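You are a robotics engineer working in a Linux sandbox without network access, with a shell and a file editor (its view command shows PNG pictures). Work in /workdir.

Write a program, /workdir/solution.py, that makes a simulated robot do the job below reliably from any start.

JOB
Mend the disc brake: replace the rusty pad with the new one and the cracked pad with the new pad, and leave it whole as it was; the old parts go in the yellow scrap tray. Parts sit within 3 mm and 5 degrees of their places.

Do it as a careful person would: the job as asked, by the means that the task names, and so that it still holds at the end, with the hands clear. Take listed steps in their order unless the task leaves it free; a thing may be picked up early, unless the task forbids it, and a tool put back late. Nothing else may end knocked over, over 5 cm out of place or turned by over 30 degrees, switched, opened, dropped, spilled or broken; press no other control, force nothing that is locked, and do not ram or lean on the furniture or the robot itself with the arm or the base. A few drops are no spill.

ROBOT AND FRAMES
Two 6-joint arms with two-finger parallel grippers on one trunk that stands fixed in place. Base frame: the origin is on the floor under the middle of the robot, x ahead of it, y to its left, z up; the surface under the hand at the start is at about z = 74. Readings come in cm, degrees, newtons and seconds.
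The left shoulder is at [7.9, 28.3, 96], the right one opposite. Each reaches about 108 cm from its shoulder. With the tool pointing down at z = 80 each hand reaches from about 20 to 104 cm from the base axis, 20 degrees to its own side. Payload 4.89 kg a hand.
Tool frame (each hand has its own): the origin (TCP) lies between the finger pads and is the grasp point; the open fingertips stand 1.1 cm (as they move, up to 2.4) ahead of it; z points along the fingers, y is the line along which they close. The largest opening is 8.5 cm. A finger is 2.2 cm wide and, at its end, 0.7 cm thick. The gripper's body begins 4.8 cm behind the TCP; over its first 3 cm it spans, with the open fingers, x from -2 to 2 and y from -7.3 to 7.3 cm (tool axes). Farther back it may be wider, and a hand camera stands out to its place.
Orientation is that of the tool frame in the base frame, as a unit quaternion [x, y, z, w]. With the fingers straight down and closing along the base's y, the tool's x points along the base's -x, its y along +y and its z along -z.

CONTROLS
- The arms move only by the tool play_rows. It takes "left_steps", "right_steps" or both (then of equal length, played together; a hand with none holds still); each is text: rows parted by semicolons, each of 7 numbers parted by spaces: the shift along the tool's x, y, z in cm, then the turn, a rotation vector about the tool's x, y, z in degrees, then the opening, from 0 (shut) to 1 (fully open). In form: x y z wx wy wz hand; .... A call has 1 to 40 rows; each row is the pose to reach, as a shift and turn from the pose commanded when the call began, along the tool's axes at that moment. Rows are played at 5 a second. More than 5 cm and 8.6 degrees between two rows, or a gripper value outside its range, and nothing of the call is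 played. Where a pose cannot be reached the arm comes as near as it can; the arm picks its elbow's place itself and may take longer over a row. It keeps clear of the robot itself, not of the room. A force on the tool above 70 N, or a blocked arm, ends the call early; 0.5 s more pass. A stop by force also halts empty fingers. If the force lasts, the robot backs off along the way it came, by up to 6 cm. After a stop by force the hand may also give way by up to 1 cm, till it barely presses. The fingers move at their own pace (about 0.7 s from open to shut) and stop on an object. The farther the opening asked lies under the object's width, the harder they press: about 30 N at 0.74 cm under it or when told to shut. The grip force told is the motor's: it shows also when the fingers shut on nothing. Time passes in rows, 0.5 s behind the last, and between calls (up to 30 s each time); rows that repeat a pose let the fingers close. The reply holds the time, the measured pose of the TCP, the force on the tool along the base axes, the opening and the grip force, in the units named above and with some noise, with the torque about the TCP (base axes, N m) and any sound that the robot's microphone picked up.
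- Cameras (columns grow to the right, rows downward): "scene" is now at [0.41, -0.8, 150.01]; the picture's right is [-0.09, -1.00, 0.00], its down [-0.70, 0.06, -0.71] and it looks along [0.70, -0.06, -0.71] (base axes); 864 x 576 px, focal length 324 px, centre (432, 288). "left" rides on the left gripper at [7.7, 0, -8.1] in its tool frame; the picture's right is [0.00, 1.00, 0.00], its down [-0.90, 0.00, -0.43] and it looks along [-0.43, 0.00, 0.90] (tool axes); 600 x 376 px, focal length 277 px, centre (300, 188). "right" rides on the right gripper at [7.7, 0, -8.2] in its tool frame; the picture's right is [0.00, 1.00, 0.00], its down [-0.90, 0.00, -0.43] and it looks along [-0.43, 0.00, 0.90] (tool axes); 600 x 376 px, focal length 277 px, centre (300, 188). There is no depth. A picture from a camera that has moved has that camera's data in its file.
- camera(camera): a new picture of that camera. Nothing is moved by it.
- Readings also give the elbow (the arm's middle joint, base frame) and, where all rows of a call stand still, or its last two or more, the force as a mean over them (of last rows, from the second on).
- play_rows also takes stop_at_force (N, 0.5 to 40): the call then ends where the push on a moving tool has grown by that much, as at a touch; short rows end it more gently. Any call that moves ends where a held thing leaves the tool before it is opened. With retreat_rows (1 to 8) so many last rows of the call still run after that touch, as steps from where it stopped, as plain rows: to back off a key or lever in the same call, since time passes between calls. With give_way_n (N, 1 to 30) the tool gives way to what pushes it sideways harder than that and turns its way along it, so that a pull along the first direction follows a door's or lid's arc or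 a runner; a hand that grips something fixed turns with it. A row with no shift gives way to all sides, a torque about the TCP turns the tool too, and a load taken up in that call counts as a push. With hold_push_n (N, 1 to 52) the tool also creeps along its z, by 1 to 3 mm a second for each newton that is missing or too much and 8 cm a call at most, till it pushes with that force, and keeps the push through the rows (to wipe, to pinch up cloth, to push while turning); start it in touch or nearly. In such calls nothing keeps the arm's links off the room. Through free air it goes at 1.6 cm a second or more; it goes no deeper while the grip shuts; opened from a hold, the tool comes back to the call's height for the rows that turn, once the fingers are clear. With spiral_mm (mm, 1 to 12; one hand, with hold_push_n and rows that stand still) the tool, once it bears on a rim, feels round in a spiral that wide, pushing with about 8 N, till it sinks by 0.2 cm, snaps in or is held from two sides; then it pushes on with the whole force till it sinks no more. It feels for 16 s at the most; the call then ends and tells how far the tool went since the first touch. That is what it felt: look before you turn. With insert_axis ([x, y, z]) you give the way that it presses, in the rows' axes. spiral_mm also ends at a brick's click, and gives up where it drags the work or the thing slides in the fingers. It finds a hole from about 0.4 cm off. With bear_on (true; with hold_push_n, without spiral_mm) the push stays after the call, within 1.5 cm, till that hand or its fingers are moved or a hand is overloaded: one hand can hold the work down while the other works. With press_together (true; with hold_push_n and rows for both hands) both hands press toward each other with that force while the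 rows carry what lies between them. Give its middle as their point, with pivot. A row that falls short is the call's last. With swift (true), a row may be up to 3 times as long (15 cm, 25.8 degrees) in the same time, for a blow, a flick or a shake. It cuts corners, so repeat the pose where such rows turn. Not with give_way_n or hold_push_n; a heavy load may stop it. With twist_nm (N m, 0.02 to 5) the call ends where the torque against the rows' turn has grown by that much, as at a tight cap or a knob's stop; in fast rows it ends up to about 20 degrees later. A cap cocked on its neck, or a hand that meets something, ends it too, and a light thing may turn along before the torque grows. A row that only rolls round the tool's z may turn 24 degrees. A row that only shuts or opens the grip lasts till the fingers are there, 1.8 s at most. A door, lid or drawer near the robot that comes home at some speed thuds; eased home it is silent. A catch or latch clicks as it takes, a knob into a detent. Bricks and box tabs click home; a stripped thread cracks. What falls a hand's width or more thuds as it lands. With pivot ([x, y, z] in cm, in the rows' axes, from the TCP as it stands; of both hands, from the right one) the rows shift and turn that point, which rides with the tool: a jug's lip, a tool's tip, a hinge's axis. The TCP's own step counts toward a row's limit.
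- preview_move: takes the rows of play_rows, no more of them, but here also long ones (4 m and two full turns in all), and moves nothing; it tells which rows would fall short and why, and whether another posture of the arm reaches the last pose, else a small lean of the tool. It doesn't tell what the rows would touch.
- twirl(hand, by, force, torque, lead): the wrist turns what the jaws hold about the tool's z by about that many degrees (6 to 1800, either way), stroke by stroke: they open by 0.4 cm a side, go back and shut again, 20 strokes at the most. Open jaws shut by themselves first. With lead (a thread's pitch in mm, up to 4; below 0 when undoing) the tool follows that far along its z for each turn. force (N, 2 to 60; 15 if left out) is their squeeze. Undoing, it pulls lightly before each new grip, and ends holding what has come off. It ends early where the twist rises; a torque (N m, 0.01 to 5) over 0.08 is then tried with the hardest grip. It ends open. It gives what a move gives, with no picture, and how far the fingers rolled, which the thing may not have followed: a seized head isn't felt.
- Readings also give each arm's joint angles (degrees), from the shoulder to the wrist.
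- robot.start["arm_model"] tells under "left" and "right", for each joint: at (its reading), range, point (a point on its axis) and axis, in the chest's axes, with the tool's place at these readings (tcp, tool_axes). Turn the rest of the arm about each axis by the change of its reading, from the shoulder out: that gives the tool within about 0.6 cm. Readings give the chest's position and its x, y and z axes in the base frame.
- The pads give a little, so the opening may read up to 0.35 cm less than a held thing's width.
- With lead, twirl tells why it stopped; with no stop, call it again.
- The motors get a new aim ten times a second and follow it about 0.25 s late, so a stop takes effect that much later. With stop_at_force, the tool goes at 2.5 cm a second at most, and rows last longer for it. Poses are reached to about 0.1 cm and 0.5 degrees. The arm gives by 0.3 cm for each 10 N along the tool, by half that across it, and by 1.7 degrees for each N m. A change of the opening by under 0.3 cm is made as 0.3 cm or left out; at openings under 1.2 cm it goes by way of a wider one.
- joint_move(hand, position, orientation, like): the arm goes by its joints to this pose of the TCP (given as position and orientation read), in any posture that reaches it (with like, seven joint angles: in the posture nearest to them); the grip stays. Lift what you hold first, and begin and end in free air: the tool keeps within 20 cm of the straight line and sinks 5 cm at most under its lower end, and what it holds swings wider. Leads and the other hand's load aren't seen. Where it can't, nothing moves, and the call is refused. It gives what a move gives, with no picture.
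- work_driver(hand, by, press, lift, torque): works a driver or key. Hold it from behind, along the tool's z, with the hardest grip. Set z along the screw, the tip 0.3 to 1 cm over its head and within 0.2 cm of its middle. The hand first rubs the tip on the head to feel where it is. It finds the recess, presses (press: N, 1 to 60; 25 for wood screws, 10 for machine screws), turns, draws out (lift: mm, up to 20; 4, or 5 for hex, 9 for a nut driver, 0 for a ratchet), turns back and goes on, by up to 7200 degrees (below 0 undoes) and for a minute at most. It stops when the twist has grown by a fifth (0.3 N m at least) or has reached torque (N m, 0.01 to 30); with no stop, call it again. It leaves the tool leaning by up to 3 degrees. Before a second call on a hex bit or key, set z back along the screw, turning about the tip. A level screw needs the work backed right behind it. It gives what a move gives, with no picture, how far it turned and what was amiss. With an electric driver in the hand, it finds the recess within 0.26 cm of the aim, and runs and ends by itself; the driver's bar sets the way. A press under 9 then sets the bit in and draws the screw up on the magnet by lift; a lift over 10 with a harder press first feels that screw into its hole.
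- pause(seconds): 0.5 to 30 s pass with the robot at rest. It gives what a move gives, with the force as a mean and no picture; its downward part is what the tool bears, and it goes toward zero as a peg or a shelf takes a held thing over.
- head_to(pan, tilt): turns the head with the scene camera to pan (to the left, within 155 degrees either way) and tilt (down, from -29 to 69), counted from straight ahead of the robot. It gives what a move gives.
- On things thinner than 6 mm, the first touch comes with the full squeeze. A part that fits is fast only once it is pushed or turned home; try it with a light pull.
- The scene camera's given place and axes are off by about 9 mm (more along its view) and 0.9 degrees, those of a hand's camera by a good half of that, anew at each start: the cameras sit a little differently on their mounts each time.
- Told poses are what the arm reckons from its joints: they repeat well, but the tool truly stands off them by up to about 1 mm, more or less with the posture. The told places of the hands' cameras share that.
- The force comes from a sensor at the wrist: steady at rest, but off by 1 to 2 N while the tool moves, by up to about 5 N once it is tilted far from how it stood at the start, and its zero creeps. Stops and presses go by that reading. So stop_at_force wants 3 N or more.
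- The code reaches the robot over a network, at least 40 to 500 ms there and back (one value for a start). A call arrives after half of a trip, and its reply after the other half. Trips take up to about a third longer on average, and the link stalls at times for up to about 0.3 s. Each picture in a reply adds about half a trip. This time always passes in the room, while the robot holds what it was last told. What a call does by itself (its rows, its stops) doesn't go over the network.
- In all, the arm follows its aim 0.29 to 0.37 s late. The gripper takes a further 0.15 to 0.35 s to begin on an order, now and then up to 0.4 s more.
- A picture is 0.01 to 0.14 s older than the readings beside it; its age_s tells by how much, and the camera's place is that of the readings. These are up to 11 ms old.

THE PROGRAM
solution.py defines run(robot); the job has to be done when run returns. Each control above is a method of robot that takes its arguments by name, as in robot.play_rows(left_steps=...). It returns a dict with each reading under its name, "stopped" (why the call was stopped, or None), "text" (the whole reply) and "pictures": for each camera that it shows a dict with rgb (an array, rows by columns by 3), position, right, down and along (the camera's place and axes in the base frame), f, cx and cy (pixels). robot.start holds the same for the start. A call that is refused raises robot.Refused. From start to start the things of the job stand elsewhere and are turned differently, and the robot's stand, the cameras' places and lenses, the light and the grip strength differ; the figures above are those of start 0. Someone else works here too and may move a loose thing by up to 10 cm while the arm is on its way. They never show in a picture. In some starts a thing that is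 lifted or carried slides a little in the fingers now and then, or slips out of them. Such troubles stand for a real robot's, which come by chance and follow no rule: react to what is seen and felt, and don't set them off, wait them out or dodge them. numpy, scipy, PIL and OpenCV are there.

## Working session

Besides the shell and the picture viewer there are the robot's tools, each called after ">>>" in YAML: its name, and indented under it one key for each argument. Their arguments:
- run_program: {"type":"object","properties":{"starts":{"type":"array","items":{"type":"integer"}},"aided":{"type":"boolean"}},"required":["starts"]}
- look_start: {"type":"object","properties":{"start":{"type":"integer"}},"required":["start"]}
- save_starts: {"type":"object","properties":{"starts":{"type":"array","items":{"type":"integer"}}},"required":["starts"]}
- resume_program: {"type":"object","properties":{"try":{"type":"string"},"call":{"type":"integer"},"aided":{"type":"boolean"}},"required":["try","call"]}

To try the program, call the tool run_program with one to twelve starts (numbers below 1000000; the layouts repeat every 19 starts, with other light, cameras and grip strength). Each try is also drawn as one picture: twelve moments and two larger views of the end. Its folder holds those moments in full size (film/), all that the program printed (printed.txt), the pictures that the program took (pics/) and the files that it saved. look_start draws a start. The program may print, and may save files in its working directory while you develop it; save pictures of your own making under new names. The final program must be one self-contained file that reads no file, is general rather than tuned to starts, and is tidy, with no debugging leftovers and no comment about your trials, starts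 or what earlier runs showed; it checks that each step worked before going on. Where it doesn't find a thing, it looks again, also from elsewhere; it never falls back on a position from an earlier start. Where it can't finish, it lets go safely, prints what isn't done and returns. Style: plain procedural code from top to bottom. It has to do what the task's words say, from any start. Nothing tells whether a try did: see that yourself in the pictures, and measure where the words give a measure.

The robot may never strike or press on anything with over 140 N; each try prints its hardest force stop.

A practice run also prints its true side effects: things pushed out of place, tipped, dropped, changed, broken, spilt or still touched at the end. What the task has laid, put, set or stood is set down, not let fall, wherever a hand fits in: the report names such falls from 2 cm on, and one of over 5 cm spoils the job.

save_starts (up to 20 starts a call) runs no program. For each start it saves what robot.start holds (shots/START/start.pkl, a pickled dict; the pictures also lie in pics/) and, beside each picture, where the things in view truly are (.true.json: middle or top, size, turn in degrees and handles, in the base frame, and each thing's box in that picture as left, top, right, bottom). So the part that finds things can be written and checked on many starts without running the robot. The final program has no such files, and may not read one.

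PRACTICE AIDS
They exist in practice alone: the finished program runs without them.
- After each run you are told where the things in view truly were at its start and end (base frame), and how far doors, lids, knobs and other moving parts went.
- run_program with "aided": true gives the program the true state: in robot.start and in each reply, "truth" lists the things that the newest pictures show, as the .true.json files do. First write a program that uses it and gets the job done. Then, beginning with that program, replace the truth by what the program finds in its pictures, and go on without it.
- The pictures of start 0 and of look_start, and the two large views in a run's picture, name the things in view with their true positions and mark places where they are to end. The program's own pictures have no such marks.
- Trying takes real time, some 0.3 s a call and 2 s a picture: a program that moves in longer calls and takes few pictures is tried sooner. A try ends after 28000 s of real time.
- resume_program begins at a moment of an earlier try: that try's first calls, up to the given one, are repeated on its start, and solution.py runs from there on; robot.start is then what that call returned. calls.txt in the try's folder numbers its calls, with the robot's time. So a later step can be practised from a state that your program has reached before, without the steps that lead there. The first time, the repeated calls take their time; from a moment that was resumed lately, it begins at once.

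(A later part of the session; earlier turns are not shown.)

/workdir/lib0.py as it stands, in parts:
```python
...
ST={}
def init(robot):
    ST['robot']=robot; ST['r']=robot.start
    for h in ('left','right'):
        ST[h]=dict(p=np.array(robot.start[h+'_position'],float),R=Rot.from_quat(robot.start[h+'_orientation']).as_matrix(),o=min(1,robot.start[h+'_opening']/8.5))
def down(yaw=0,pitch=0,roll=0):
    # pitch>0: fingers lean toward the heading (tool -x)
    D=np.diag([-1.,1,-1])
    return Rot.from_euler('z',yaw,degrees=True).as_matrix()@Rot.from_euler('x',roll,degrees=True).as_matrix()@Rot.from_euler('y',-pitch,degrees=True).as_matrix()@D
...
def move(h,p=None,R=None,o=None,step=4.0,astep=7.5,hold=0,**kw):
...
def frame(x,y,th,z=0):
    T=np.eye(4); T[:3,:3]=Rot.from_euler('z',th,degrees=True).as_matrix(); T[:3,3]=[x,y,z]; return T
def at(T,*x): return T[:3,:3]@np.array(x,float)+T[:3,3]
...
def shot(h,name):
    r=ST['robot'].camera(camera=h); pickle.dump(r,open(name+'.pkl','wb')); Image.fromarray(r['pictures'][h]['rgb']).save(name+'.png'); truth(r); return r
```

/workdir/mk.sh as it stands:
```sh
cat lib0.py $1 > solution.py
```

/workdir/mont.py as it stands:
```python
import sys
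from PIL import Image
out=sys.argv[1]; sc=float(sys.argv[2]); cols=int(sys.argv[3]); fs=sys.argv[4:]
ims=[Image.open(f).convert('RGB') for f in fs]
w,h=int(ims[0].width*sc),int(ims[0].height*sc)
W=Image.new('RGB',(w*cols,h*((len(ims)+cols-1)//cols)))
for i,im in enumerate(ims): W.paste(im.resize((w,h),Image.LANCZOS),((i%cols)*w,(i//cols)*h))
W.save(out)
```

```bash
cd /workdir; grep -v '^   ' runs/003_start0/printed.txt | head -24; grep 'pad pin' runs/003_start0/printed.txt; cd runs/003_start0; python3 ../../mont.py /workdir/v/b.png 1.3 2 a0.png a1.png a2.png b4.png
```

```text
left t=1.4 cmd [ 60.  45. 108.] meas [ 60.02  45.05 108.02] dang 0.26 F [0.4, 0.0, 0.0] T [0.04, 0.05, -0.02] open 8.52 0.1 []
right t=5.3 cmd [76.2   4.74 90.84] meas [76.17  4.76 90.82] dang 0.22 F [0.2, 0.2, 0.0] T [-0.02, 0.03, -0.02] open 3.0 0.1 []
right t=10.2 cmd [76.62  8.71 83.92] meas [76.56  8.75 83.88] dang 0.22 F [0.4, 0.4, 0.2] T [-0.07, 0.08, 0.0] open 3.0 0.1 []
right t=13.3 cmd [76.62  8.71 83.92] meas [76.64  8.69 83.9 ] dang 0.13 F [3.2, 0.1, 0.5] T [-0.07, 0.04, -0.07] open 1.2 29.9 []
right t=15.1 cmd [76.61  8.62 83.92] meas [76.63  8.69 83.9 ] dang 0.19 F [4.9, 3.7, 0.4] T [-0.11, -0.01, -0.14] open 1.2 29.8 []
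right t=16.6 cmd [76.6   8.52 83.92] meas [76.63  8.69 83.89] dang 0.26 F [6.2, 6.3, 0.1] T [-0.05, -0.03, -0.15] open 1.2 29.9 []
right t=18.1 cmd [76.59  8.42 83.92] meas [76.6   8.65 83.89] dang 0.32 F [6.3, 8.1, 0.1] T [-0.04, -0.04, -0.17] open 1.2 29.7 []
right t=19.5 cmd [76.58  8.27 83.92] meas [76.57  8.57 83.91] dang 0.39 F [4.2, 9.0, 0.2] T [0.04, -0.02, -0.15] open 1.2 29.2 []
right t=20.9 cmd [76.56  8.12 83.92] meas [76.53  8.46 83.9 ] dang 0.57 F [4.2, 9.4, 0.4] T [0.03, -0.02, -0.11] open 1.2 30.0 []
right t=22.4 cmd [76.54  7.92 83.92] meas [76.49  8.31 83.96] dang 0.57 F [4.0, 9.3, 0.1] T [0.12, 0.02, -0.04] open 1.2 30.2 []
right t=23.9 cmd [76.52  7.72 83.92] meas [76.46  8.12 83.92] dang 0.77 F [1.7, 9.9, 1.9] T [0.15, 0.04, 0.02] open 1.2 29.9 []
right t=25.8 cmd [76.47  7.22 83.92] meas [76.4   7.68 83.94] dang 0.73 F [2.4, 9.4, 2.1] T [0.12, 0.09, 0.12] open 1.2 30.2 []
right t=27.2 cmd [76.41  6.73 83.92] meas [76.3   7.09 83.91] dang 0.73 F [1.7, 8.4, 1.3] T [0.12, 0.04, 0.11] open 1.2 29.7 []
right t=29.1 cmd [76.31  5.73 83.92] meas [76.19  6.04 83.94] dang 0.75 F [1.6, 8.4, 0.9] T [0.04, 0.13, 0.17] open 1.2 29.3 []
right t=30.7 cmd [76.2   4.74 83.92] meas [76.11  5.19 83.91] dang 0.75 F [2.2, 10.3, 0.3] T [0.06, 0.06, 0.14] open 1.2 30.5 []
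right t=32.8 cmd [76.1   3.74 83.92] meas [75.95  4.1  83.92] dang 0.83 F [1.2, 8.3, 1.5] T [0.18, 0.12, 0.18] open 1.2 29.5 []
right t=34.3 cmd [76.05  3.25 83.92] meas [75.91  3.65 83.93] dang 0.61 F [2.5, 10.6, 0.2] T [0.04, 0.14, 0.19] open 1.2 30.0 []
right t=35.9 cmd [76.    2.75 83.92] meas [75.87  3.16 83.93] dang 0.87 F [1.8, 10.1, 1.9] T [0.18, 0.12, 0.17] open 1.2 29.5 []
right t=37.8 cmd [75.94  2.25 83.92] meas [75.82  2.64 83.94] dang 0.69 F [1.9, 9.8, 1.0] T [0.03, 0.1, 0.14] open 1.2 29.8 []
right t=39.3 cmd [75.89  1.75 83.92] meas [75.77  2.22 83.9 ] dang 0.90 F [2.6, 10.2, 1.7] T [0.19, 0.08, 0.16] open 1.2 30.0 []
right t=40.9 cmd [75.84  1.26 83.92] meas [75.72  1.75 83.92] dang 0.84 F [2.6, 10.8, 0.4] T [0.09, 0.08, 0.14] open 1.2 29.7 []
right t=42.8 cmd [75.73  0.26 83.92] meas [75.61  0.7  83.95] dang 0.84 F [1.9, 10.1, 1.5] T [0.09, 0.08, 0.15] open 1.2 29.6 []
clock: 42.8
left_position: [60.02, 45.03, 107.99]
       pad pin [77.2, 13.5, 82.4] -96.0 90
       pad pin [81.1, 13.1, 82.4] -96.0 90
       pad pin [77.2, 13.5, 82.4] -96.0 90
       pad pin [81.1, 13.1, 82.4] -96.0 90
       pad pin [77.1, 13.5, 82.4] -43.0 90
       pad pin [81.1, 13.1, 82.4] -96.0 90
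       pad pin [76.9, 12.9, 82.4] -88.0 90
       pad pin [80.9, 12.6, 82.4] -95.0 90
       pad pin [76.5, 10.0, 82.4] -20.0 90
       pad pin [80.5, 9.7, 82.4] -94.0 90
       pad pin [76.2, 8.0, 82.4] -13.0 90
       pad pin [80.2, 7.8, 82.4] -94.0 90
       pad pin [76.0, 5.6, 82.4] -12.0 90
       pad pin [80.0, 5.3, 82.4] -94.0 90
```

View /workdir/v/b.png

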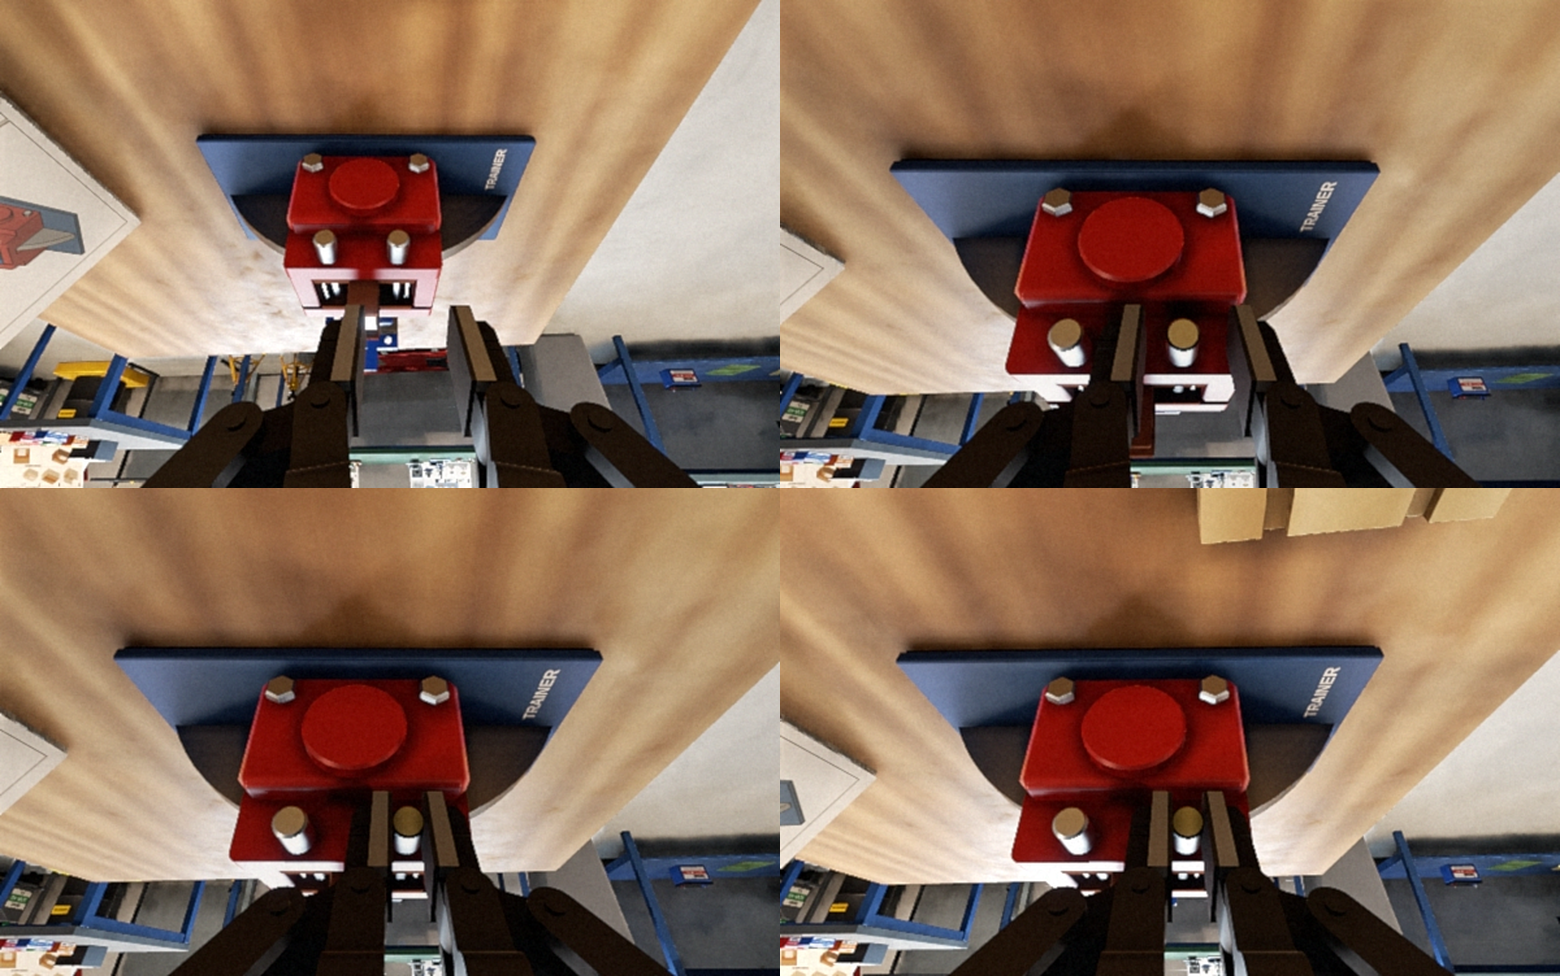

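```bash
cd /workdir; cat > e3.py <<'E'

def run(robot):
    init(robot)
    T=frame(79.2,14.1,-6); a=-6
    RL=down(a-90,20)
    tip=at(T,-3.87,1.5,83.3); pl=tip-RL@np.array([1.1,0,2.4])
    move('left',pl+[0,0,8],RL,0,hold=2)
    move('left',pl+[0,0,1],hold=1)
    move('left',pl-[0,0,1],step=0.3,stop_at_force=5)
    r=robot.play_rows(left_steps=';'.join(['0 0 0 0 0 0 0']*10),hold_push_n=40,bear_on=True,insert_axis=list(RL.T@[0,0,-1.]))
    print(r['text'])
    shot('left','l0')
    R=down(a+90,30); z=R[:,2]
    g=at(T,-2,-4.75,82.4)-z*1.75
    move('right',g-8*z,R,0.35,hold=2)
    move('right',g,R,step=1,hold=2,stop_at_force=6)
    move('right',o=0,hold=5)
    shot('right','a2')
    v=T[:3,1]
    for d in [0.2,0.4,0.6,0.8,1,1.2,1.4,1.6,2,3,4,5,5.5,6,6.5,7,7.5,8.5]:
        r=move('right',g-v*d,step=0.5,hold=2)
        print('   L',r['left_position'],r['left_force'])
        if d in (1,4,6,8.5): shot('right','b%g'%d)
    shot('left','l1')
    print(ST['r']['text'])
E
sh mk.sh e3.py
```

```text
(no output)
```

>>> run_program:
  starts: [0]
  aided: true

```text
start 0: the program ran to its end; ended at 52 s after 32 calls; force stops 0; side effects: bp rig is still touched; picture: runs/004_start0/film.png
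truly, at the start (base frame, cm): red brake caliper middle [79.2, 14.1, 78.6], turned 84.0 degrees; new pad middle [81.5, 30.4, 78.9], turned 90.0 degrees; new pad middle [81.5, 24.6, 78.9], turned -90.0 degrees; pad spring middle [79.2, 14.1, 83.4], turned -96.0 degrees; pad pin middle [77.2, 13.5, 82.4], turned -96.0 degrees; pad pin middle [81.1, 13.1, 82.4], turned -96.0 degrees; rusty pad middle [79.4, 15.4, 81.1], turned 84.0 degrees; cracked pad middle [79.1, 12.7, 81.1], turned -96.0 degrees; yellow scrap tray top [73.6, -23.2, 74.4], turned -83.0 degrees; yellow scrap tray middle [73.6, -23.2, 75.5], turned -83.0 degrees; dowel pin middle [69.0, -42.0, 75.9], turned -90.0 degrees; relief plunger middle [74.0, -42.0, 75.6], turned -90.0 degrees; dowel pin middle [69.0, -46.0, 75.9], turned -90.0 degrees; relief spring middle [74.0, -46.0, 75.8], turned -90.0 degrees; idler spindle middle [69.0, -50.5, 76.2], turned -90.0 degrees; drive gear middle [74.0, -50.5, 78.2], turned -90.0 degrees
truly, at the end (base frame, cm): red brake caliper middle [79.3, 14.0, 78.6], turned -81.0 degrees; new pad middle [81.5, 30.4, 78.9], turned 90.0 degrees; new pad middle [81.5, 24.6, 78.9], turned -90.0 degrees; pad spring middle [79.3, 14.0, 83.4], turned -96.0 degrees; pad pin middle [77.2, 13.1, 82.4], turned 14.0 degrees; pad pin middle [81.2, 13.0, 82.4], turned -95.0 degrees; rusty pad middle [79.4, 15.4, 81.1], turned 84.0 degrees; cracked pad middle [79.1, 12.7, 81.1], turned -96.0 degrees; yellow scrap tray top [73.6, -23.2, 74.4], turned -83.0 degrees; yellow scrap tray middle [73.6, -23.2, 75.5], turned -83.0 degrees; brake leaflet middle [109.5, -5.2, 87.3], turned -88.0 degrees
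 -96.0 0
       pad pin [77.1, 13.1, 82.4] 18.0 90
       pad pin [81.2, 13.0, 82.4] -95.0 90
       rusty pad [79.4, 15.4, 81.1] 84.0 0
       cracked pad [79.1, 12.7, 81.1] -96.0 0
right t=46.6 cmd [75.94  2.25 83.92] meas [75.99  2.26 83.88] dang 0.16 F [0.4, 0.3, -0.1] T [-0.05, 0.08, 0.0] open 0.0 23.1 []
   L [75.57, 15.79, 85.67] [-8.6, -0.2, 38.5]
right t=48.1 cmd [75.89  1.75 83.92] meas [75.9   1.79 83.92] dang 0.16 F [0.2, 0.1, 0.2] T [-0.02, 0.05, -0.02] open 0.0 22.5 []
   L [75.57, 15.79, 85.67] [-8.3, -0.1, 38.8]
right t=49.7 cmd [75.84  1.26 83.92] meas [75.88  1.28 83.9 ] dang 0.16 F [0.7, 0.4, -0.1] T [-0.07, 0.11, 0.0] open 0.0 22.7 []
   L [75.57, 15.79, 85.67] [-8.1, -0.4, 38.9]
right t=51.6 cmd [75.73  0.26 83.92] meas [75.76  0.22 83.94] dang 0.16 F [0.9, -0.2, -0.3] T [0.06, 0.13, 0.03] open 0.0 22.8 []
   L [75.58, 15.79, 85.67] [-8.1, 0.0, 38.9]
       red brake caliper [79.3, 14.0, 78.6] -81.0 90
       new pad [81.5, 30.4, 78.9] 90.0 0
       new pad [81.5, 24.6, 78.9] -90.0 0
       pad spring [79.3, 14.0, 83.4] -96.0 0
       pad pin [77.2, 13.1, 82.4] 14.0 90
       pad pin [81.2, 13.0, 82.4] -95.0 90
       rusty pad [79.4, 15.4, 81.1] 84.0 0
       cracked pad [79.1, 12.7, 81.1] -96.0 0
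       red brake caliper [79.3, 14.0, 78.6] -81.0 90
       new pad [81.5, 30.4, 78.9] 90.0 0
       new pad [81.5, 24.6, 78.9] -90.0 0
       pad spring [79.3, 14.0, 83.4] -96.0 0
       pad pin [77.2, 13.1, 82.4] 14.0 90
       pad pin [81.2, 13.0, 82.4] -95.0 90
       rusty pad [79.4, 15.4, 81.1] 84.0 0
       cracked pad [79.1, 12.7, 81.1] -96.0 0
clock: 51.6
left_position: [75.58, 15.79, 85.67]
left_orientation: [0.732, 0.658, -0.127, 0.12]
left_force: [-8.1, 0.0, 38.9]
left_mean force: [-8.23, -0.17, 38.92]
left_still pressing with: 40
left_torque: [0.01, 0.3, 0.04]
left_opening: 0.0
left_finger_force: 19.9
left_joint angles: [3.6, 40.5, 0.0, 80.0, 120.0, 69.9, -92.6]
left_elbow: [33.49, 39.6, 128.32]
right_position: [75.76, 0.22, 83.94]
right_orientation: [-0.646, 0.718, 0.173, 0.191]
right_force: [0.9, -0.2, -0.3]
right_mean force: [0.73, -0.18, -0.26]
right_torque: [0.06, 0.13, 0.03]
right_opening: 0.0
right_finger_force: 22.8
right_joint angles: [13.5, 47.5, 0.0, 76.2, 134.5, 62.0, -67.7]
right_elbow: [36.29, -33.99, 124.71]
right joints allow a turn about the tool's z of: [240.0, -100.0]
chest position: [-0.1, -0.02, 96.01]
chest axes: [[1.0, 0.0, 0.0012], [0.0, 1.0, 0.0002], [-0.0012, -0.0002, 1.0]]
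head pan, tilt: [-5.1, 45.0]
```

```bash
cd /workdir; grep -v '^       [rnc]\|pad spring' runs/004_start0/printed.txt | head -70 | cut -c1-200; cd runs/004_start0; ls film; python3 ../../mont.py /workdir/v/b.png 1.3 2 l0.png a2.png b1.png l1.png
```

```text
left t=4.0 cmd [75.49 15.78 93.93] meas [75.49 15.8  93.9 ] dang 0.09 F [-0.1, 0.8, -0.1] T [-0.09, 0.04, 0.02] open 0.0 23.0 []
left t=5.4 cmd [75.49 15.78 86.93] meas [75.52 15.81 86.95] dang 0.14 F [0.0, 0.7, 0.1] T [-0.05, 0.03, 0.04] open 0.0 23.1 []
STOP left stopped in row 7 (left hand): the force on the tool changed by as much as was asked; the commanded pose now lies on the row's line, as far along as the tool got
left t=7.5 cmd [75.53 15.81 85.68] meas [75.53 15.81 85.68] dang 0.00 F [-0.2, 0.5, 1.1] T [-0.01, 0.02, 0.02] open 0.0 23.5 ["stopped in row 7 (left hand): the force on the tool changed by as much as
clock: 10.4
left_position: [75.53, 15.82, 85.67]
left_orientation: [0.733, 0.658, -0.128, 0.118]
left_force: [-10.0, 0.2, 39.4]
left_mean force: [-8.42, 0.75, 32.89]
left_still pressing with: 40
left_torque: [0.11, 0.33, 0.02]
left_opening: 0.0
left_finger_force: 20.5
left_joint angles: [3.6, 40.5, 0.0, 80.0, 119.9, 69.9, -92.6]
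left_elbow: [33.49, 39.61, 128.31]
right_position: [63.28, -18.98, 102.51]
right_orientation: [0.001, 1.0, 0.001, 0.001]
right_force: [0.0, -0.1, 0.0]
right_mean force: [0.33, -0.07, 0.24]
right_torque: [0.02, 0.0, 0.0]
right_opening: 8.52
right_finger_force: 0.1
right_joint angles: [9.3, 17.0, 0.0, 87.8, 104.9, 89.9, 9.4]
right_elbow: [18.2, -39.29, 136.59]
left joints allow a turn about the tool's z of: [80.0, -260.0]
chest position: [-0.11, -0.02, 96.01]
chest axes: [[1.0, 0.0, 0.0012], [0.0, 1.0, 0.0002], [-0.0012, -0.0002, 1.0]]
head pan, tilt: [-5.1, 45.0]
       pad pin [77.2, 13.5, 82.4] -95.0 90
       pad pin [81.1, 13.1, 82.4] -95.0 90
right t=15.4 cmd [76.2   4.74 90.84] meas [76.18  4.76 90.81] dang 0.24 F [0.4, 0.7, 0.6] T [-0.14, 0.06, 0.0] open 3.0 0.1 []
right t=19.8 cmd [76.62  8.71 83.92] meas [76.62  8.71 83.93] dang 0.24 F [0.5, 0.4, 0.5] T [-0.09, 0.06, 0.01] open 3.0 0.3 []
right t=22.5 cmd [76.62  8.71 83.92] meas [76.67  8.64 83.94] dang 0.31 F [2.4, -1.6, 1.9] T [-0.04, 0.06, -0.05] open 1.2 29.7 []
       pad pin [77.2, 13.5, 82.4] 109.0 90
       pad pin [81.2, 13.1, 82.4] -94.0 90
right t=24.4 cmd [76.6   8.52 83.92] meas [76.67  8.64 83.92] dang 0.46 F [4.9, 4.2, 1.4] T [-0.04, 0.05, -0.08] open 1.2 30.0 []
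   L [75.55, 15.82, 85.67] [-9.5, 0.6, 39.4]
right t=25.9 cmd [76.58  8.32 83.92] meas [76.67  8.63 83.92] dang 0.60 F [7.6, 9.7, 0.3] T [-0.02, 0.03, -0.1] open 1.2 30.0 []
   L [75.55, 15.82, 85.67] [-9.8, 0.0, 39.5]
right t=27.3 cmd [76.56  8.12 83.92] meas [76.66  8.63 83.91] dang 0.71 F [9.6, 15.2, 0.5] T [0.0, -0.01, -0.15] open 1.2 30.2 []
   L [75.55, 15.82, 85.67] [-10.1, -0.1, 39.9]
right t=28.7 cmd [76.54  7.92 83.92] meas [76.66  8.58 83.94] dang 0.81 F [11.0, 19.4, 0.5] T [0.14, -0.09, -0.17] open 1.2 29.2 []
   L [75.55, 15.82, 85.67] [-9.8, -0.1, 40.2]
right t=30.2 cmd [76.52  7.72 83.92] meas [76.64  8.41 83.92] dang 0.92 F [10.7, 19.6, 0.6] T [0.12, -0.05, -0.15] open 1.2 29.5 []
   L [75.55, 15.81, 85.67] [-9.9, -0.5, 40.0]
       pad pin [77.2, 13.3, 82.4] 10.0 90
       pad pin [81.2, 13.1, 82.4] -93.0 90
right t=32.0 cmd [76.5   7.52 83.92] meas [76.61  8.2  83.93] dang 0.81 F [10.7, 19.0, 0.2] T [0.13, -0.07, -0.16] open 1.2 29.9 []
   L [75.56, 15.81, 85.67] [-9.7, -0.7, 39.5]
right t=33.5 cmd [76.48  7.32 83.92] meas [76.6   7.98 83.96] dang 0.82 F [10.1, 19.4, -0.1] T [0.15, -0.08, -0.17] open 1.2 30.1 []
   L [75.56, 15.8, 85.67] [-9.7, -0.6, 39.9]
right t=35.0 cmd [76.46  7.12 83.92] meas [76.59  7.86 83.97] dang 0.82 F [10.1, 19.6, 0.1] T [0.11, -0.06, -0.15] open 1.2 29.9 []
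   L [75.56, 15.8, 85.67] [-9.7, -0.6, 39.7]
right t=36.4 cmd [76.41  6.73 83.92] meas [76.51  7.43 83.96] dang 0.93 F [11.1, 20.3, 0.6] T [0.12, -0.06, -0.16] open 1.2 29.5 []
   L [75.56, 15.8, 85.67] [-9.3, -1.3, 39.7]
STOP right stopped in row 4 (right hand): the held thing left the tool; the commanded pose is now the measured one
right t=37.7 cmd [76.24  5.72 83.88] meas [76.24  5.72 83.88] dang 0.00 F [0.2, 0.2, -0.6] T [0.01, 0.06, -0.03] open 0.0 22.8 ['stopped in row 4 (right hand): the held thing left the tool; the comman
   L [75.56, 15.79, 85.67] [-8.8, 0.1, 39.0]
right t=39.3 cmd [76.2   4.74 83.92] meas [76.23  4.69 83.91] dang 0.16 F [0.7, 0.2, 0.1] T [-0.05, 0.09, 0.02] open 0.0 23.0 []
   L [75.56, 15.79, 85.67] [-9.0, 0.1, 39.1]
       pad pin [77.1, 13.1, 82.4] 23.0 91
       pad pin [81.2, 13.0, 82.4] -95.0 90
right t=41.6 cmd [76.1   3.74 83.92] meas [76.15  3.76 83.88] dang 0.16 F [0.6, 0.4, 0.1] T [-0.05, 0.12, 0.02] open 0.0 23.0 []
   L [75.56, 15.79, 85.67] [-8.4, -0.5, 39.1]
right t=43.1 cmd [76.05  3.25 83.92] meas [76.11  3.24 83.96] dang 0.16 F [0.7, 0.5, 0.4] T [-0.09, 0.11, 0.0] open 0.0 23.0 []
   L [75.56, 15.79, 85.67] [-8.5, -0.3, 39.0]
right t=44.7 cmd [76.    2.75 83.92] meas [76.01  2.77 83.91] dang 0.16 F [0.5, 0.2, 0.7] T [-0.06, 0.09, -0.01] open 0.0 23.0 []
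   L [75.57, 15.79, 85.67] [-8.7, 0.0, 39.0]
       pad pin [77.1, 13.1, 82.4] 18.0 90
       pad pin [81.2, 13.0, 82.4] -95.0 90
00_0s.png
01_5s.png
02_11s.png
03_11s.png
04_20s.png
05_26s.png
06_32s.png
07_38s.png
08_43s.png
09_43s.png
10_48s.png
11_52s.png
```

View /workdir/runs/004_start0/film.png

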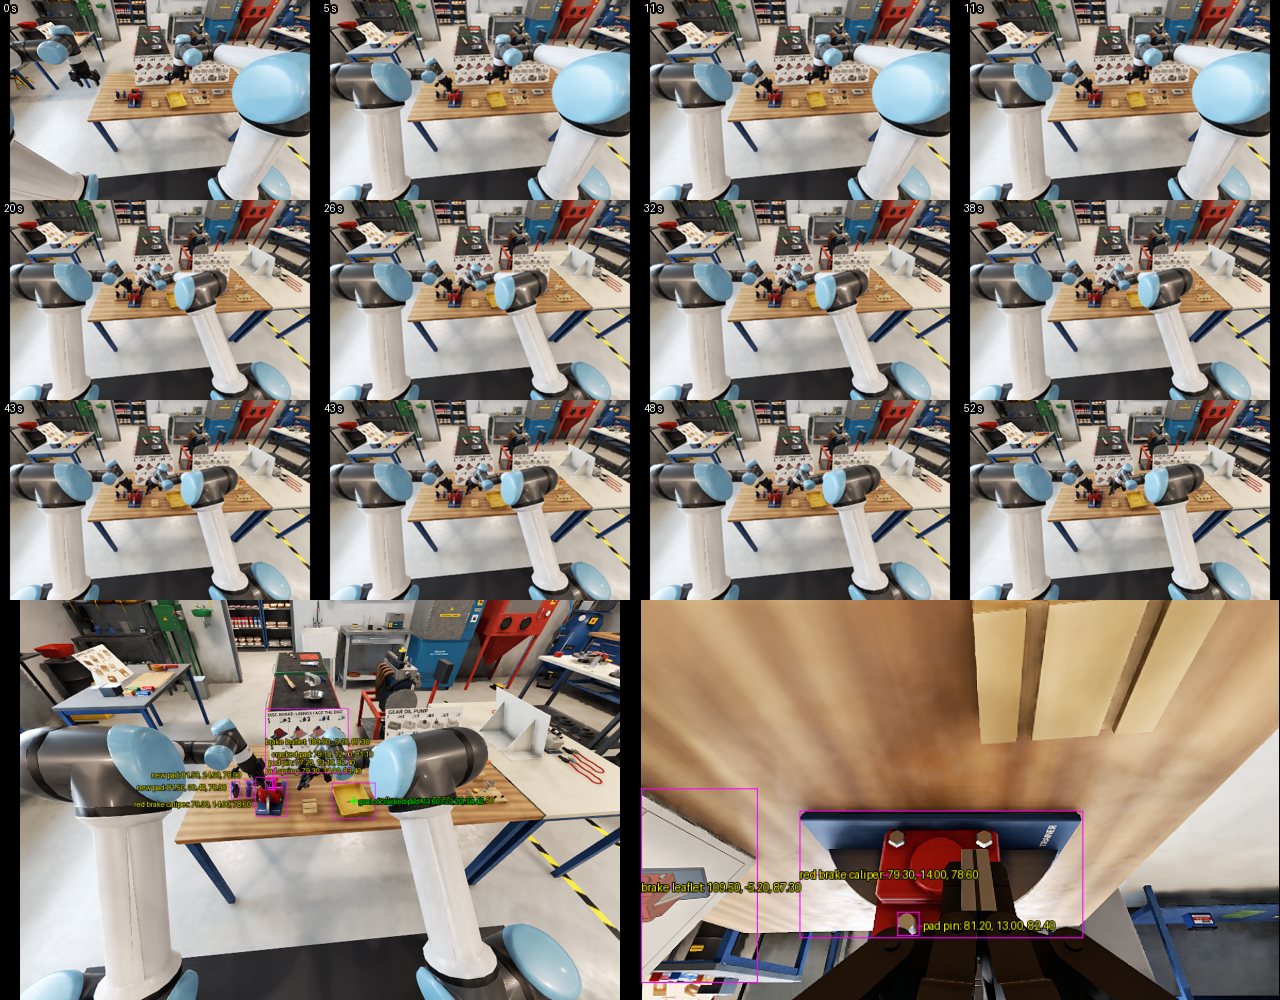

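```bash
cd /workdir; head -12 runs/004_start0/calls.txt; cat > e4.py <<'E'

def run(robot):
    init(robot)
    T=frame(79.2,14.1,-6); a=-6; C=T[:3,:3]
    s=ST['right']; s['o']=0
    g=s['p'].copy(); r=robot.start
    for i in range(30):
        F=C.T@np.array(r.get('right_mean force',r['right_force']))
        d=np.array([F[0]*0.012,-0.12 if F[1]<17 else -0.04,F[2]*0.012])
        if F[1]<8 and i>6: d[1]=-0.4
        dt=s['R'].T@C@d
        row=' '.join('%.4f'%x for x in dt)+' 0 0 0 0'
        r=robot.play_rows(right_steps=';'.join([row]*4))
        print(i,'pos',(C.T@(np.array(r['right_position'])-g)).round(2),'F',(C.T@np.array(r['right_mean force'])).round(1),'T',(C.T@np.array(r['right_torque'])).round(2),r['right_opening'],r['right_finger_force'],r['stopped'])
        if i%6==5: shot('right','p%d'%i)
E
sh mk.sh e4.py
```

```text
1 4.0 s play_rows
2 5.4 s play_rows
3 7.5 s play_rows
4 10.4 s play_rows
5 10.6 s camera
6 15.4 s play_rows
7 19.8 s play_rows
8 22.5 s play_rows
9 22.7 s camera
10 24.4 s play_rows
11 25.9 s play_rows
12 27.3 s play_rows
```

>>> resume_program:
  try: "004_start0"
  call: 8
  aided: true

```text
start 0: the program ran to its end; ended at 75 s after 35 calls; force stops 0; side effects: bp rig is still touched; bp pin a is still touched; picture: runs/005_start0/film.png
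truly, at the start (base frame, cm): red brake caliper middle [79.2, 14.1, 78.6], turned 84.0 degrees; new pad middle [81.5, 30.4, 78.9], turned 90.0 degrees; new pad middle [81.5, 24.6, 78.9], turned -90.0 degrees; pad spring middle [79.2, 14.1, 83.4], turned -96.0 degrees; pad pin middle [77.2, 13.5, 82.4], turned -96.0 degrees; pad pin middle [81.1, 13.1, 82.4], turned -96.0 degrees; rusty pad middle [79.4, 15.4, 81.1], turned 84.0 degrees; cracked pad middle [79.1, 12.7, 81.1], turned -96.0 degrees; yellow scrap tray top [73.6, -23.2, 74.4], turned -83.0 degrees; yellow scrap tray middle [73.6, -23.2, 75.5], turned -83.0 degrees; dowel pin middle [69.0, -42.0, 75.9], turned -90.0 degrees; relief plunger middle [74.0, -42.0, 75.6], turned -90.0 degrees; dowel pin middle [69.0, -46.0, 75.9], turned -90.0 degrees; relief spring middle [74.0, -46.0, 75.8], turned -90.0 degrees; idler spindle middle [69.0, -50.5, 76.2], turned -90.0 degrees; drive gear middle [74.0, -50.5, 78.2], turned -90.0 degrees
truly, at the end (base frame, cm): red brake caliper middle [79.3, 14.0, 78.6], turned 54.0 degrees; new pad middle [81.5, 30.4, 78.9], turned 90.0 degrees; new pad middle [81.5, 24.6, 78.9], turned -90.0 degrees; pad spring middle [79.3, 14.0, 83.4], turned -96.0 degrees; pad pin middle [77.1, 12.2, 82.4], turned 54.0 degrees; pad pin middle [81.2, 13.0, 82.4], turned -94.0 degrees; rusty pad middle [79.4, 15.3, 81.1], turned 84.0 degrees; cracked pad middle [79.2, 12.6, 81.1], turned -96.0 degrees; yellow scrap tray top [73.6, -23.2, 74.4], turned -83.0 degrees; yellow scrap tray middle [73.6, -23.2, 75.5], turned -83.0 degrees; brake leaflet middle [109.5, -5.2, 87.3], turned -88.0 degrees
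 pos [ 0.1  -0.55 -0.02] F [ 0.7 17.7  0.3] T [ 0.12  0.06 -0.01] 1.2 29.6 None
13 pos [ 0.11 -0.59 -0.05] F [ 0.5 17.4  0.3] T [ 0.15  0.05 -0.01] 1.2 29.5 None
14 pos [ 0.09 -0.65 -0.04] F [ 0.5 17.4  0.3] T [0.11 0.08 0.01] 1.2 30.0 None
15 pos [ 0.09 -0.66 -0.04] F [ 0.5 17.2  0.3] T [0.14 0.08 0.01] 1.2 29.9 None
16 pos [ 0.09 -0.69 -0.04] F [ 0.6 17.9  0.3] T [0.14 0.05 0.  ] 1.2 29.1 None
17 pos [ 0.11 -0.73 -0.04] F [ 0.6 18.   0.3] T [ 0.14  0.03 -0.02] 1.2 29.7 None
       red brake caliper [79.3, 14.0, 78.6] 65.0 90
       new pad [81.5, 30.4, 78.9] 90.0 0
       new pad [81.5, 24.6, 78.9] -90.0 0
       pad spring [79.3, 14.0, 83.4] -96.0 0
       pad pin [77.1, 12.8, 82.4] 75.0 90
       pad pin [81.2, 13.0, 82.4] -94.0 90
       rusty pad [79.4, 15.4, 81.1] 84.0 0
       cracked pad [79.1, 12.6, 81.1] -96.0 0
18 pos [ 0.11 -0.77 -0.04] F [ 0.6 18.   0.3] T [ 0.1   0.04 -0.02] 1.2 29.8 None
19 pos [ 0.12 -0.81 -0.03] F [ 0.6 17.9  0.3] T [ 0.16  0.05 -0.01] 1.2 29.9 None
20 pos [ 0.12 -0.84 -0.02] F [ 0.6 18.   0.3] T [0.1  0.07 0.  ] 1.2 29.6 None
21 pos [ 0.13 -0.86 -0.02] F [ 0.6 18.   0.2] T [ 0.13  0.04 -0.01] 1.2 29.7 None
22 pos [ 0.13 -0.88 -0.02] F [ 0.6 18.   0.2] T [0.1  0.07 0.  ] 1.2 29.9 None
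23 pos [ 0.14 -0.91 -0.02] F [ 0.6 18.   0.2] T [0.11 0.06 0.  ] 1.2 29.6 None
       red brake caliper [79.3, 14.0, 78.6] 62.0 90
       new pad [81.5, 30.4, 78.9] 90.0 0
       new pad [81.5, 24.6, 78.9] -90.0 0
       pad spring [79.3, 14.0, 83.4] -96.0 0
       pad pin [77.1, 12.6, 82.4] 69.0 90
       pad pin [81.2, 13.0, 82.4] -94.0 90
       rusty pad [79.4, 15.4, 81.1] 84.0 0
       cracked pad [79.1, 12.6, 81.1] -96.0 0
24 pos [ 0.13 -0.95 -0.03] F [ 0.6 18.   0.2] T [0.11 0.1  0.01] 1.2 29.8 None
25 pos [ 0.17 -1.07 -0.03] F [-0.4 16.9 -0. ] T [0.15 0.08 0.04] 1.2 30.0 None
26 pos [ 0.16 -1.08 -0.03] F [ 0.3 17.6 -0.1] T [0.16 0.07 0.02] 1.2 30.2 None
27 pos [ 0.14 -1.19 -0.01] F [ 0.6 17.4 -0.2] T [0.16 0.1  0.03] 1.2 29.8 None
28 pos [ 0.14 -1.2   0.  ] F [ 0.6 17.2 -0.2] T [0.18 0.12 0.04] 1.2 29.5 None
29 pos [ 0.18 -1.31  0.  ] F [-0.1 16.7 -0.4] T [0.19 0.09 0.04] 1.2 29.6 None
       red brake caliper [79.3, 14.0, 78.6] 53.0 90
       new pad [81.5, 30.4, 78.9] 90.0 0
       new pad [81.5, 24.6, 78.9] -90.0 0
       pad spring [79.3, 14.0, 83.4] -96.0 0
       pad pin [77.1, 12.2, 82.4] 56.0 90
       pad pin [81.2, 13.0, 82.4] -94.0 90
       rusty pad [79.4, 15.3, 81.1] 84.0 0
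       cracked pad [79.2, 12.6, 81.1] -96.0 0
```

```bash
cd /workdir; grep -v '^    ' runs/005_start0/printed.txt | head -13; tail -2 runs/005_start0/calls.txt; cat > e4.py <<'E'

def run(robot):
    init(robot)
    T=frame(79.2,14.1,-6); a=-6; C=T[:3,:3]
    s=ST['right']; s['o']=0
    g=np.array([76.67,8.64,83.94]); r=robot.start
    for i in range(34):
        F=C.T@np.array(r.get('right_mean force',r['right_force']))
        d=np.array([F[0]*0.012,-0.2,F[2]*0.012])
        if F[1]<8 and i>3: d[1]=-0.4
        dt=s['R'].T@C@d
        row=' '.join('%.4f'%x for x in dt)+' 0 0 0 0'
        r=robot.play_rows(right_steps=';'.join([row]*4))
        pos=C.T@(np.array(r['right_position'])-g)
        print(i,'pos',pos.round(2),'F',(C.T@np.array(r['right_mean force'])).round(1),'T',(C.T@np.array(r['right_torque'])).round(2),r['right_opening'],r['right_finger_force'],r['stopped'])
        if i%6==5: shot('right','p%d'%i)
        if pos[1]<-8: break
    shot('right','end');shot('left','endl')
E
sh mk.sh e4.py
```

```text
0 pos [ 0.    0.   -0.01] F [3.5 1.7 1.8] T [-0.06  0.02 -0.09] 1.2 29.4 None
1 pos [ 0.    0.   -0.01] F [2.6 6.6 0.4] T [-0.01  0.08 -0.06] 1.2 29.6 None
2 pos [0. 0. 0.] F [3.1 9.3 0.4] T [-0.05  0.08 -0.06] 1.2 30.0 None
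3 pos [ 0.   -0.01 -0.01] F [ 4.1 12.2  0.4] T [ 0.02  0.05 -0.08] 1.2 30.0 None
4 pos [ 0.01 -0.02 -0.02] F [ 2.2 14.1  0.4] T [ 0.02  0.08 -0.05] 1.2 30.4 None
5 pos [ 0.01 -0.02 -0.02] F [ 2.6 16.9  0.4] T [ 0.07  0.06 -0.08] 1.2 29.9 None
6 pos [ 0.05 -0.15 -0.03] F [ 2.6 17.2  0.4] T [ 0.06  0.04 -0.1 ] 1.2 29.6 None
7 pos [ 0.05 -0.22 -0.06] F [ 1.6 16.8  0.4] T [ 0.09  0.07 -0.07] 1.2 30.2 None
8 pos [ 0.08 -0.31 -0.03] F [ 1.5 16.8  0.4] T [0.11 0.06 0.  ] 1.2 30.0 None
9 pos [ 0.09 -0.39 -0.03] F [ 0.4 17.3  0.3] T [0.12 0.08 0.01] 1.2 29.6 None
10 pos [ 0.08 -0.5  -0.01] F [ 1.2 16.8  0.3] T [ 0.13  0.04 -0.02] 1.2 29.9 None
11 pos [ 0.09 -0.54 -0.02] F [ 0.7 17.9  0.3] T [ 0.17  0.05 -0.01] 1.2 30.3 None
12 pos [ 0.1  -0.55 -0.02] F [ 0.7 17.7  0.3] T [ 0.12  0.06 -0.01] 1.2 29.6 None
42 74.6 s play_rows
43 74.8 s camera
```

>>> resume_program:
  try: "005_start0"
  call: 42
  aided: true

```text
start 0: the program ran to its end; ended at 112 s after 26 calls; force stops 0; side effects: bp rig is still touched; bp pin a is still touched; picture: runs/006_start0/film.png
truly, at the start (base frame, cm): red brake caliper middle [79.2, 14.1, 78.6], turned 84.0 degrees; new pad middle [81.5, 30.4, 78.9], turned 90.0 degrees; new pad middle [81.5, 24.6, 78.9], turned -90.0 degrees; pad spring middle [79.2, 14.1, 83.4], turned -96.0 degrees; pad pin middle [77.2, 13.5, 82.4], turned -96.0 degrees; pad pin middle [81.1, 13.1, 82.4], turned -96.0 degrees; rusty pad middle [79.4, 15.4, 81.1], turned 84.0 degrees; cracked pad middle [79.1, 12.7, 81.1], turned -96.0 degrees; yellow scrap tray top [73.6, -23.2, 74.4], turned -83.0 degrees; yellow scrap tray middle [73.6, -23.2, 75.5], turned -83.0 degrees; dowel pin middle [69.0, -42.0, 75.9], turned -90.0 degrees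; relief plunger middle [74.0, -42.0, 75.6], turned -90.0 degrees; dowel pin middle [69.0, -46.0, 75.9], turned -90.0 degrees; relief spring middle [74.0, -46.0, 75.8], turned -90.0 degrees; idler spindle middle [69.0, -50.5, 76.2], turned -90.0 degrees; drive gear middle [74.0, -50.5, 78.2], turned -90.0 degrees
truly, at the end (base frame, cm): red brake caliper middle [79.3, 13.9, 78.6], turned -81.0 degrees; new pad middle [81.5, 30.4, 78.9], turned 90.0 degrees; new pad middle [81.5, 24.6, 78.9], turned -90.0 degrees; pad spring middle [79.3, 13.9, 83.4], turned -96.0 degrees; pad pin middle [76.6, 5.5, 82.4], turned -7.0 degrees; pad pin middle [81.2, 13.0, 82.4], turned -94.0 degrees; rusty pad middle [79.5, 15.3, 81.1], turned 84.0 degrees; cracked pad middle [79.2, 12.6, 81.1], turned -96.0 degrees; yellow scrap tray top [73.6, -23.2, 74.4], turned -83.0 degrees; yellow scrap tray middle [73.6, -23.2, 75.5], turned -83.0 degrees; brake leaflet middle [109.5, -5.2, 87.3], turned -88.0 degrees
 0.09 0.08] 1.2 29.9 None
8 pos [ 0.22 -3.05  0.01] F [-0.5 17.6  0. ] T [0.13 0.1  0.07] 1.2 29.7 None
9 pos [ 0.19 -3.24 -0.01] F [-0.4 17.7 -0.2] T [0.16 0.09 0.04] 1.2 29.4 None
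10 pos [ 0.22 -3.8   0.01] F [ 0.1  6.6 -0.9] T [-0.07  0.11  0.06] 1.2 29.4 None
11 pos [ 0.25 -4.45 -0.02] F [-1.9  1.9  0.3] T [-0.1   0.13  0.17] 1.2 29.7 None
       red brake caliper [79.3, 13.9, 78.6] -83.0 90
       new pad [81.5, 30.4, 78.9] 90.0 0
       new pad [81.5, 24.6, 78.9] -90.0 0
       pad spring [79.3, 13.9, 83.4] -96.0 0
       pad pin [76.9, 9.1, 82.4] 15.0 90
       pad pin [81.2, 12.9, 82.4] -95.0 90
       rusty pad [79.5, 15.3, 81.1] 84.0 0
       cracked pad [79.2, 12.6, 81.1] -96.0 0
12 pos [ 0.27 -4.84 -0.02] F [-2.3  1.6 -0.5] T [-0.03  0.09  0.2 ] 1.2 29.7 None
13 pos [ 0.26 -5.29  0.01] F [-2.   1.6  0.1] T [-0.12  0.1   0.14] 1.2 30.1 None
14 pos [ 0.26 -5.74  0.07] F [-1.2  1.6 -0.6] T [-0.1   0.14  0.19] 1.2 29.6 None
15 pos [ 0.25 -6.13  0.04] F [-0.2  1.2 -0.5] T [-0.12  0.15  0.14] 1.2 29.9 None
16 pos [ 0.26 -6.55  0.01] F [ 0.   1.1 -0.7] T [-0.06  0.18  0.14] 1.2 29.7 None
17 pos [ 0.3  -6.94  0.02] F [ 0.8  0.5 -0.9] T [-0.    0.11  0.01] 1.2 30.2 None
       red brake caliper [79.3, 13.9, 78.6] -81.0 90
       new pad [81.5, 30.4, 78.9] 90.0 0
       new pad [81.5, 24.6, 78.9] -90.0 0
       pad spring [79.3, 13.9, 83.4] -96.0 0
       pad pin [76.7, 6.6, 82.4] -7.0 90
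       pad pin [81.2, 13.0, 82.4] -94.0 90
       rusty pad [79.5, 15.3, 81.1] 84.0 0
       cracked pad [79.2, 12.6, 81.1] -96.0 0
18 pos [ 0.29 -7.37  0.02] F [ 0.7  1.  -0.6] T [-0.14  0.13  0.03] 1.2 29.5 None
19 pos [ 0.32 -7.69 -0.02] F [ 0.6  0.5 -0.8] T [-0.06  0.08  0.  ] 1.2 29.7 None
20 pos [ 0.35 -8.12  0.08] F [ 0.5  0.3 -0.6] T [-0.06  0.06 -0.01] 1.2 29.3 None
       red brake caliper [79.3, 13.9, 78.6] -81.0 90
       new pad [81.5, 30.4, 78.9] 90.0 0
       new pad [81.5, 24.6, 78.9] -90.0 0
       pad spring [79.3, 13.9, 83.4] -96.0 0
       pad pin [76.6, 5.5, 82.4] -7.0 90
       pad pin [81.2, 13.0, 82.4] -94.0 90
       rusty pad [79.5, 15.3, 81.1] 84.0 0
       cracked pad [79.2, 12.6, 81.1] -96.0 0
       red brake caliper [79.3, 13.9, 78.6] -81.0 90
       new pad [81.5, 30.4, 78.9] 90.0 0
       new pad [81.5, 24.6, 78.9] -90.0 0
       pad spring [79.3, 13.9, 83.4] -96.0 0
       pad pin [76.6, 5.5, 82.4] -7.0 90
       pad pin [81.2, 13.0, 82.4] -94.0 90
       rusty pad [79.5, 15.3, 81.1] 84.0 0
       cracked pad [79.2, 12.6, 81.1] -96.0 0
```

```bash
cd /workdir; grep -v '^       [rnc]\|pad spring' runs/006_start0/printed.txt; cd runs/006_start0;  python3 ../../mont.py /workdir/v/b.png 1.5 2 end.png endl.png
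```

```text
0 pos [ 0.14 -1.38 -0.01] F [ 0.2 16.8 -0.2] T [0.26 0.08 0.04] 1.2 30.3 None
1 pos [ 0.13 -1.67  0.01] F [ 0.2 16.9  0.3] T [0.22 0.07 0.02] 1.2 29.6 None
2 pos [ 0.13 -1.8  -0.02] F [ 0.3 17.2  0.8] T [0.14 0.07 0.  ] 1.2 29.9 None
3 pos [ 0.14 -2.07 -0.01] F [ 0.7 17.  -0.1] T [0.11 0.11 0.02] 1.2 29.6 None
4 pos [ 0.16 -2.24 -0.01] F [-0.5 17.1  0.4] T [0.1  0.11 0.06] 1.2 29.7 None
5 pos [ 0.18 -2.48  0.02] F [-0.1 17.5 -0.6] T [0.07 0.13 0.04] 1.2 29.5 None
       pad pin [77.0, 11.0, 82.4] -23.0 90
       pad pin [81.2, 13.0, 82.4] -94.0 90
6 pos [ 0.23 -2.66  0.01] F [-0.5 17.6 -0.1] T [0.08 0.09 0.08] 1.2 29.7 None
7 pos [ 0.22 -2.86 -0.01] F [-0.7 17.3  0.2] T [0.1  0.09 0.08] 1.2 29.9 None
8 pos [ 0.22 -3.05  0.01] F [-0.5 17.6  0. ] T [0.13 0.1  0.07] 1.2 29.7 None
9 pos [ 0.19 -3.24 -0.01] F [-0.4 17.7 -0.2] T [0.16 0.09 0.04] 1.2 29.4 None
10 pos [ 0.22 -3.8   0.01] F [ 0.1  6.6 -0.9] T [-0.07  0.11  0.06] 1.2 29.4 None
11 pos [ 0.25 -4.45 -0.02] F [-1.9  1.9  0.3] T [-0.1   0.13  0.17] 1.2 29.7 None
       pad pin [76.9, 9.1, 82.4] 15.0 90
       pad pin [81.2, 12.9, 82.4] -95.0 90
12 pos [ 0.27 -4.84 -0.02] F [-2.3  1.6 -0.5] T [-0.03  0.09  0.2 ] 1.2 29.7 None
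13 pos [ 0.26 -5.29  0.01] F [-2.   1.6  0.1] T [-0.12  0.1   0.14] 1.2 30.1 None
14 pos [ 0.26 -5.74  0.07] F [-1.2  1.6 -0.6] T [-0.1   0.14  0.19] 1.2 29.6 None
15 pos [ 0.25 -6.13  0.04] F [-0.2  1.2 -0.5] T [-0.12  0.15  0.14] 1.2 29.9 None
16 pos [ 0.26 -6.55  0.01] F [ 0.   1.1 -0.7] T [-0.06  0.18  0.14] 1.2 29.7 None
17 pos [ 0.3  -6.94  0.02] F [ 0.8  0.5 -0.9] T [-0.    0.11  0.01] 1.2 30.2 None
       pad pin [76.7, 6.6, 82.4] -7.0 90
       pad pin [81.2, 13.0, 82.4] -94.0 90
18 pos [ 0.29 -7.37  0.02] F [ 0.7  1.  -0.6] T [-0.14  0.13  0.03] 1.2 29.5 None
19 pos [ 0.32 -7.69 -0.02] F [ 0.6  0.5 -0.8] T [-0.06  0.08  0.  ] 1.2 29.7 None
20 pos [ 0.35 -8.12  0.08] F [ 0.5  0.3 -0.6] T [-0.06  0.06 -0.01] 1.2 29.3 None
       pad pin [76.6, 5.5, 82.4] -7.0 90
       pad pin [81.2, 13.0, 82.4] -94.0 90
       pad pin [76.6, 5.5, 82.4] -7.0 90
       pad pin [81.2, 13.0, 82.4] -94.0 90
```

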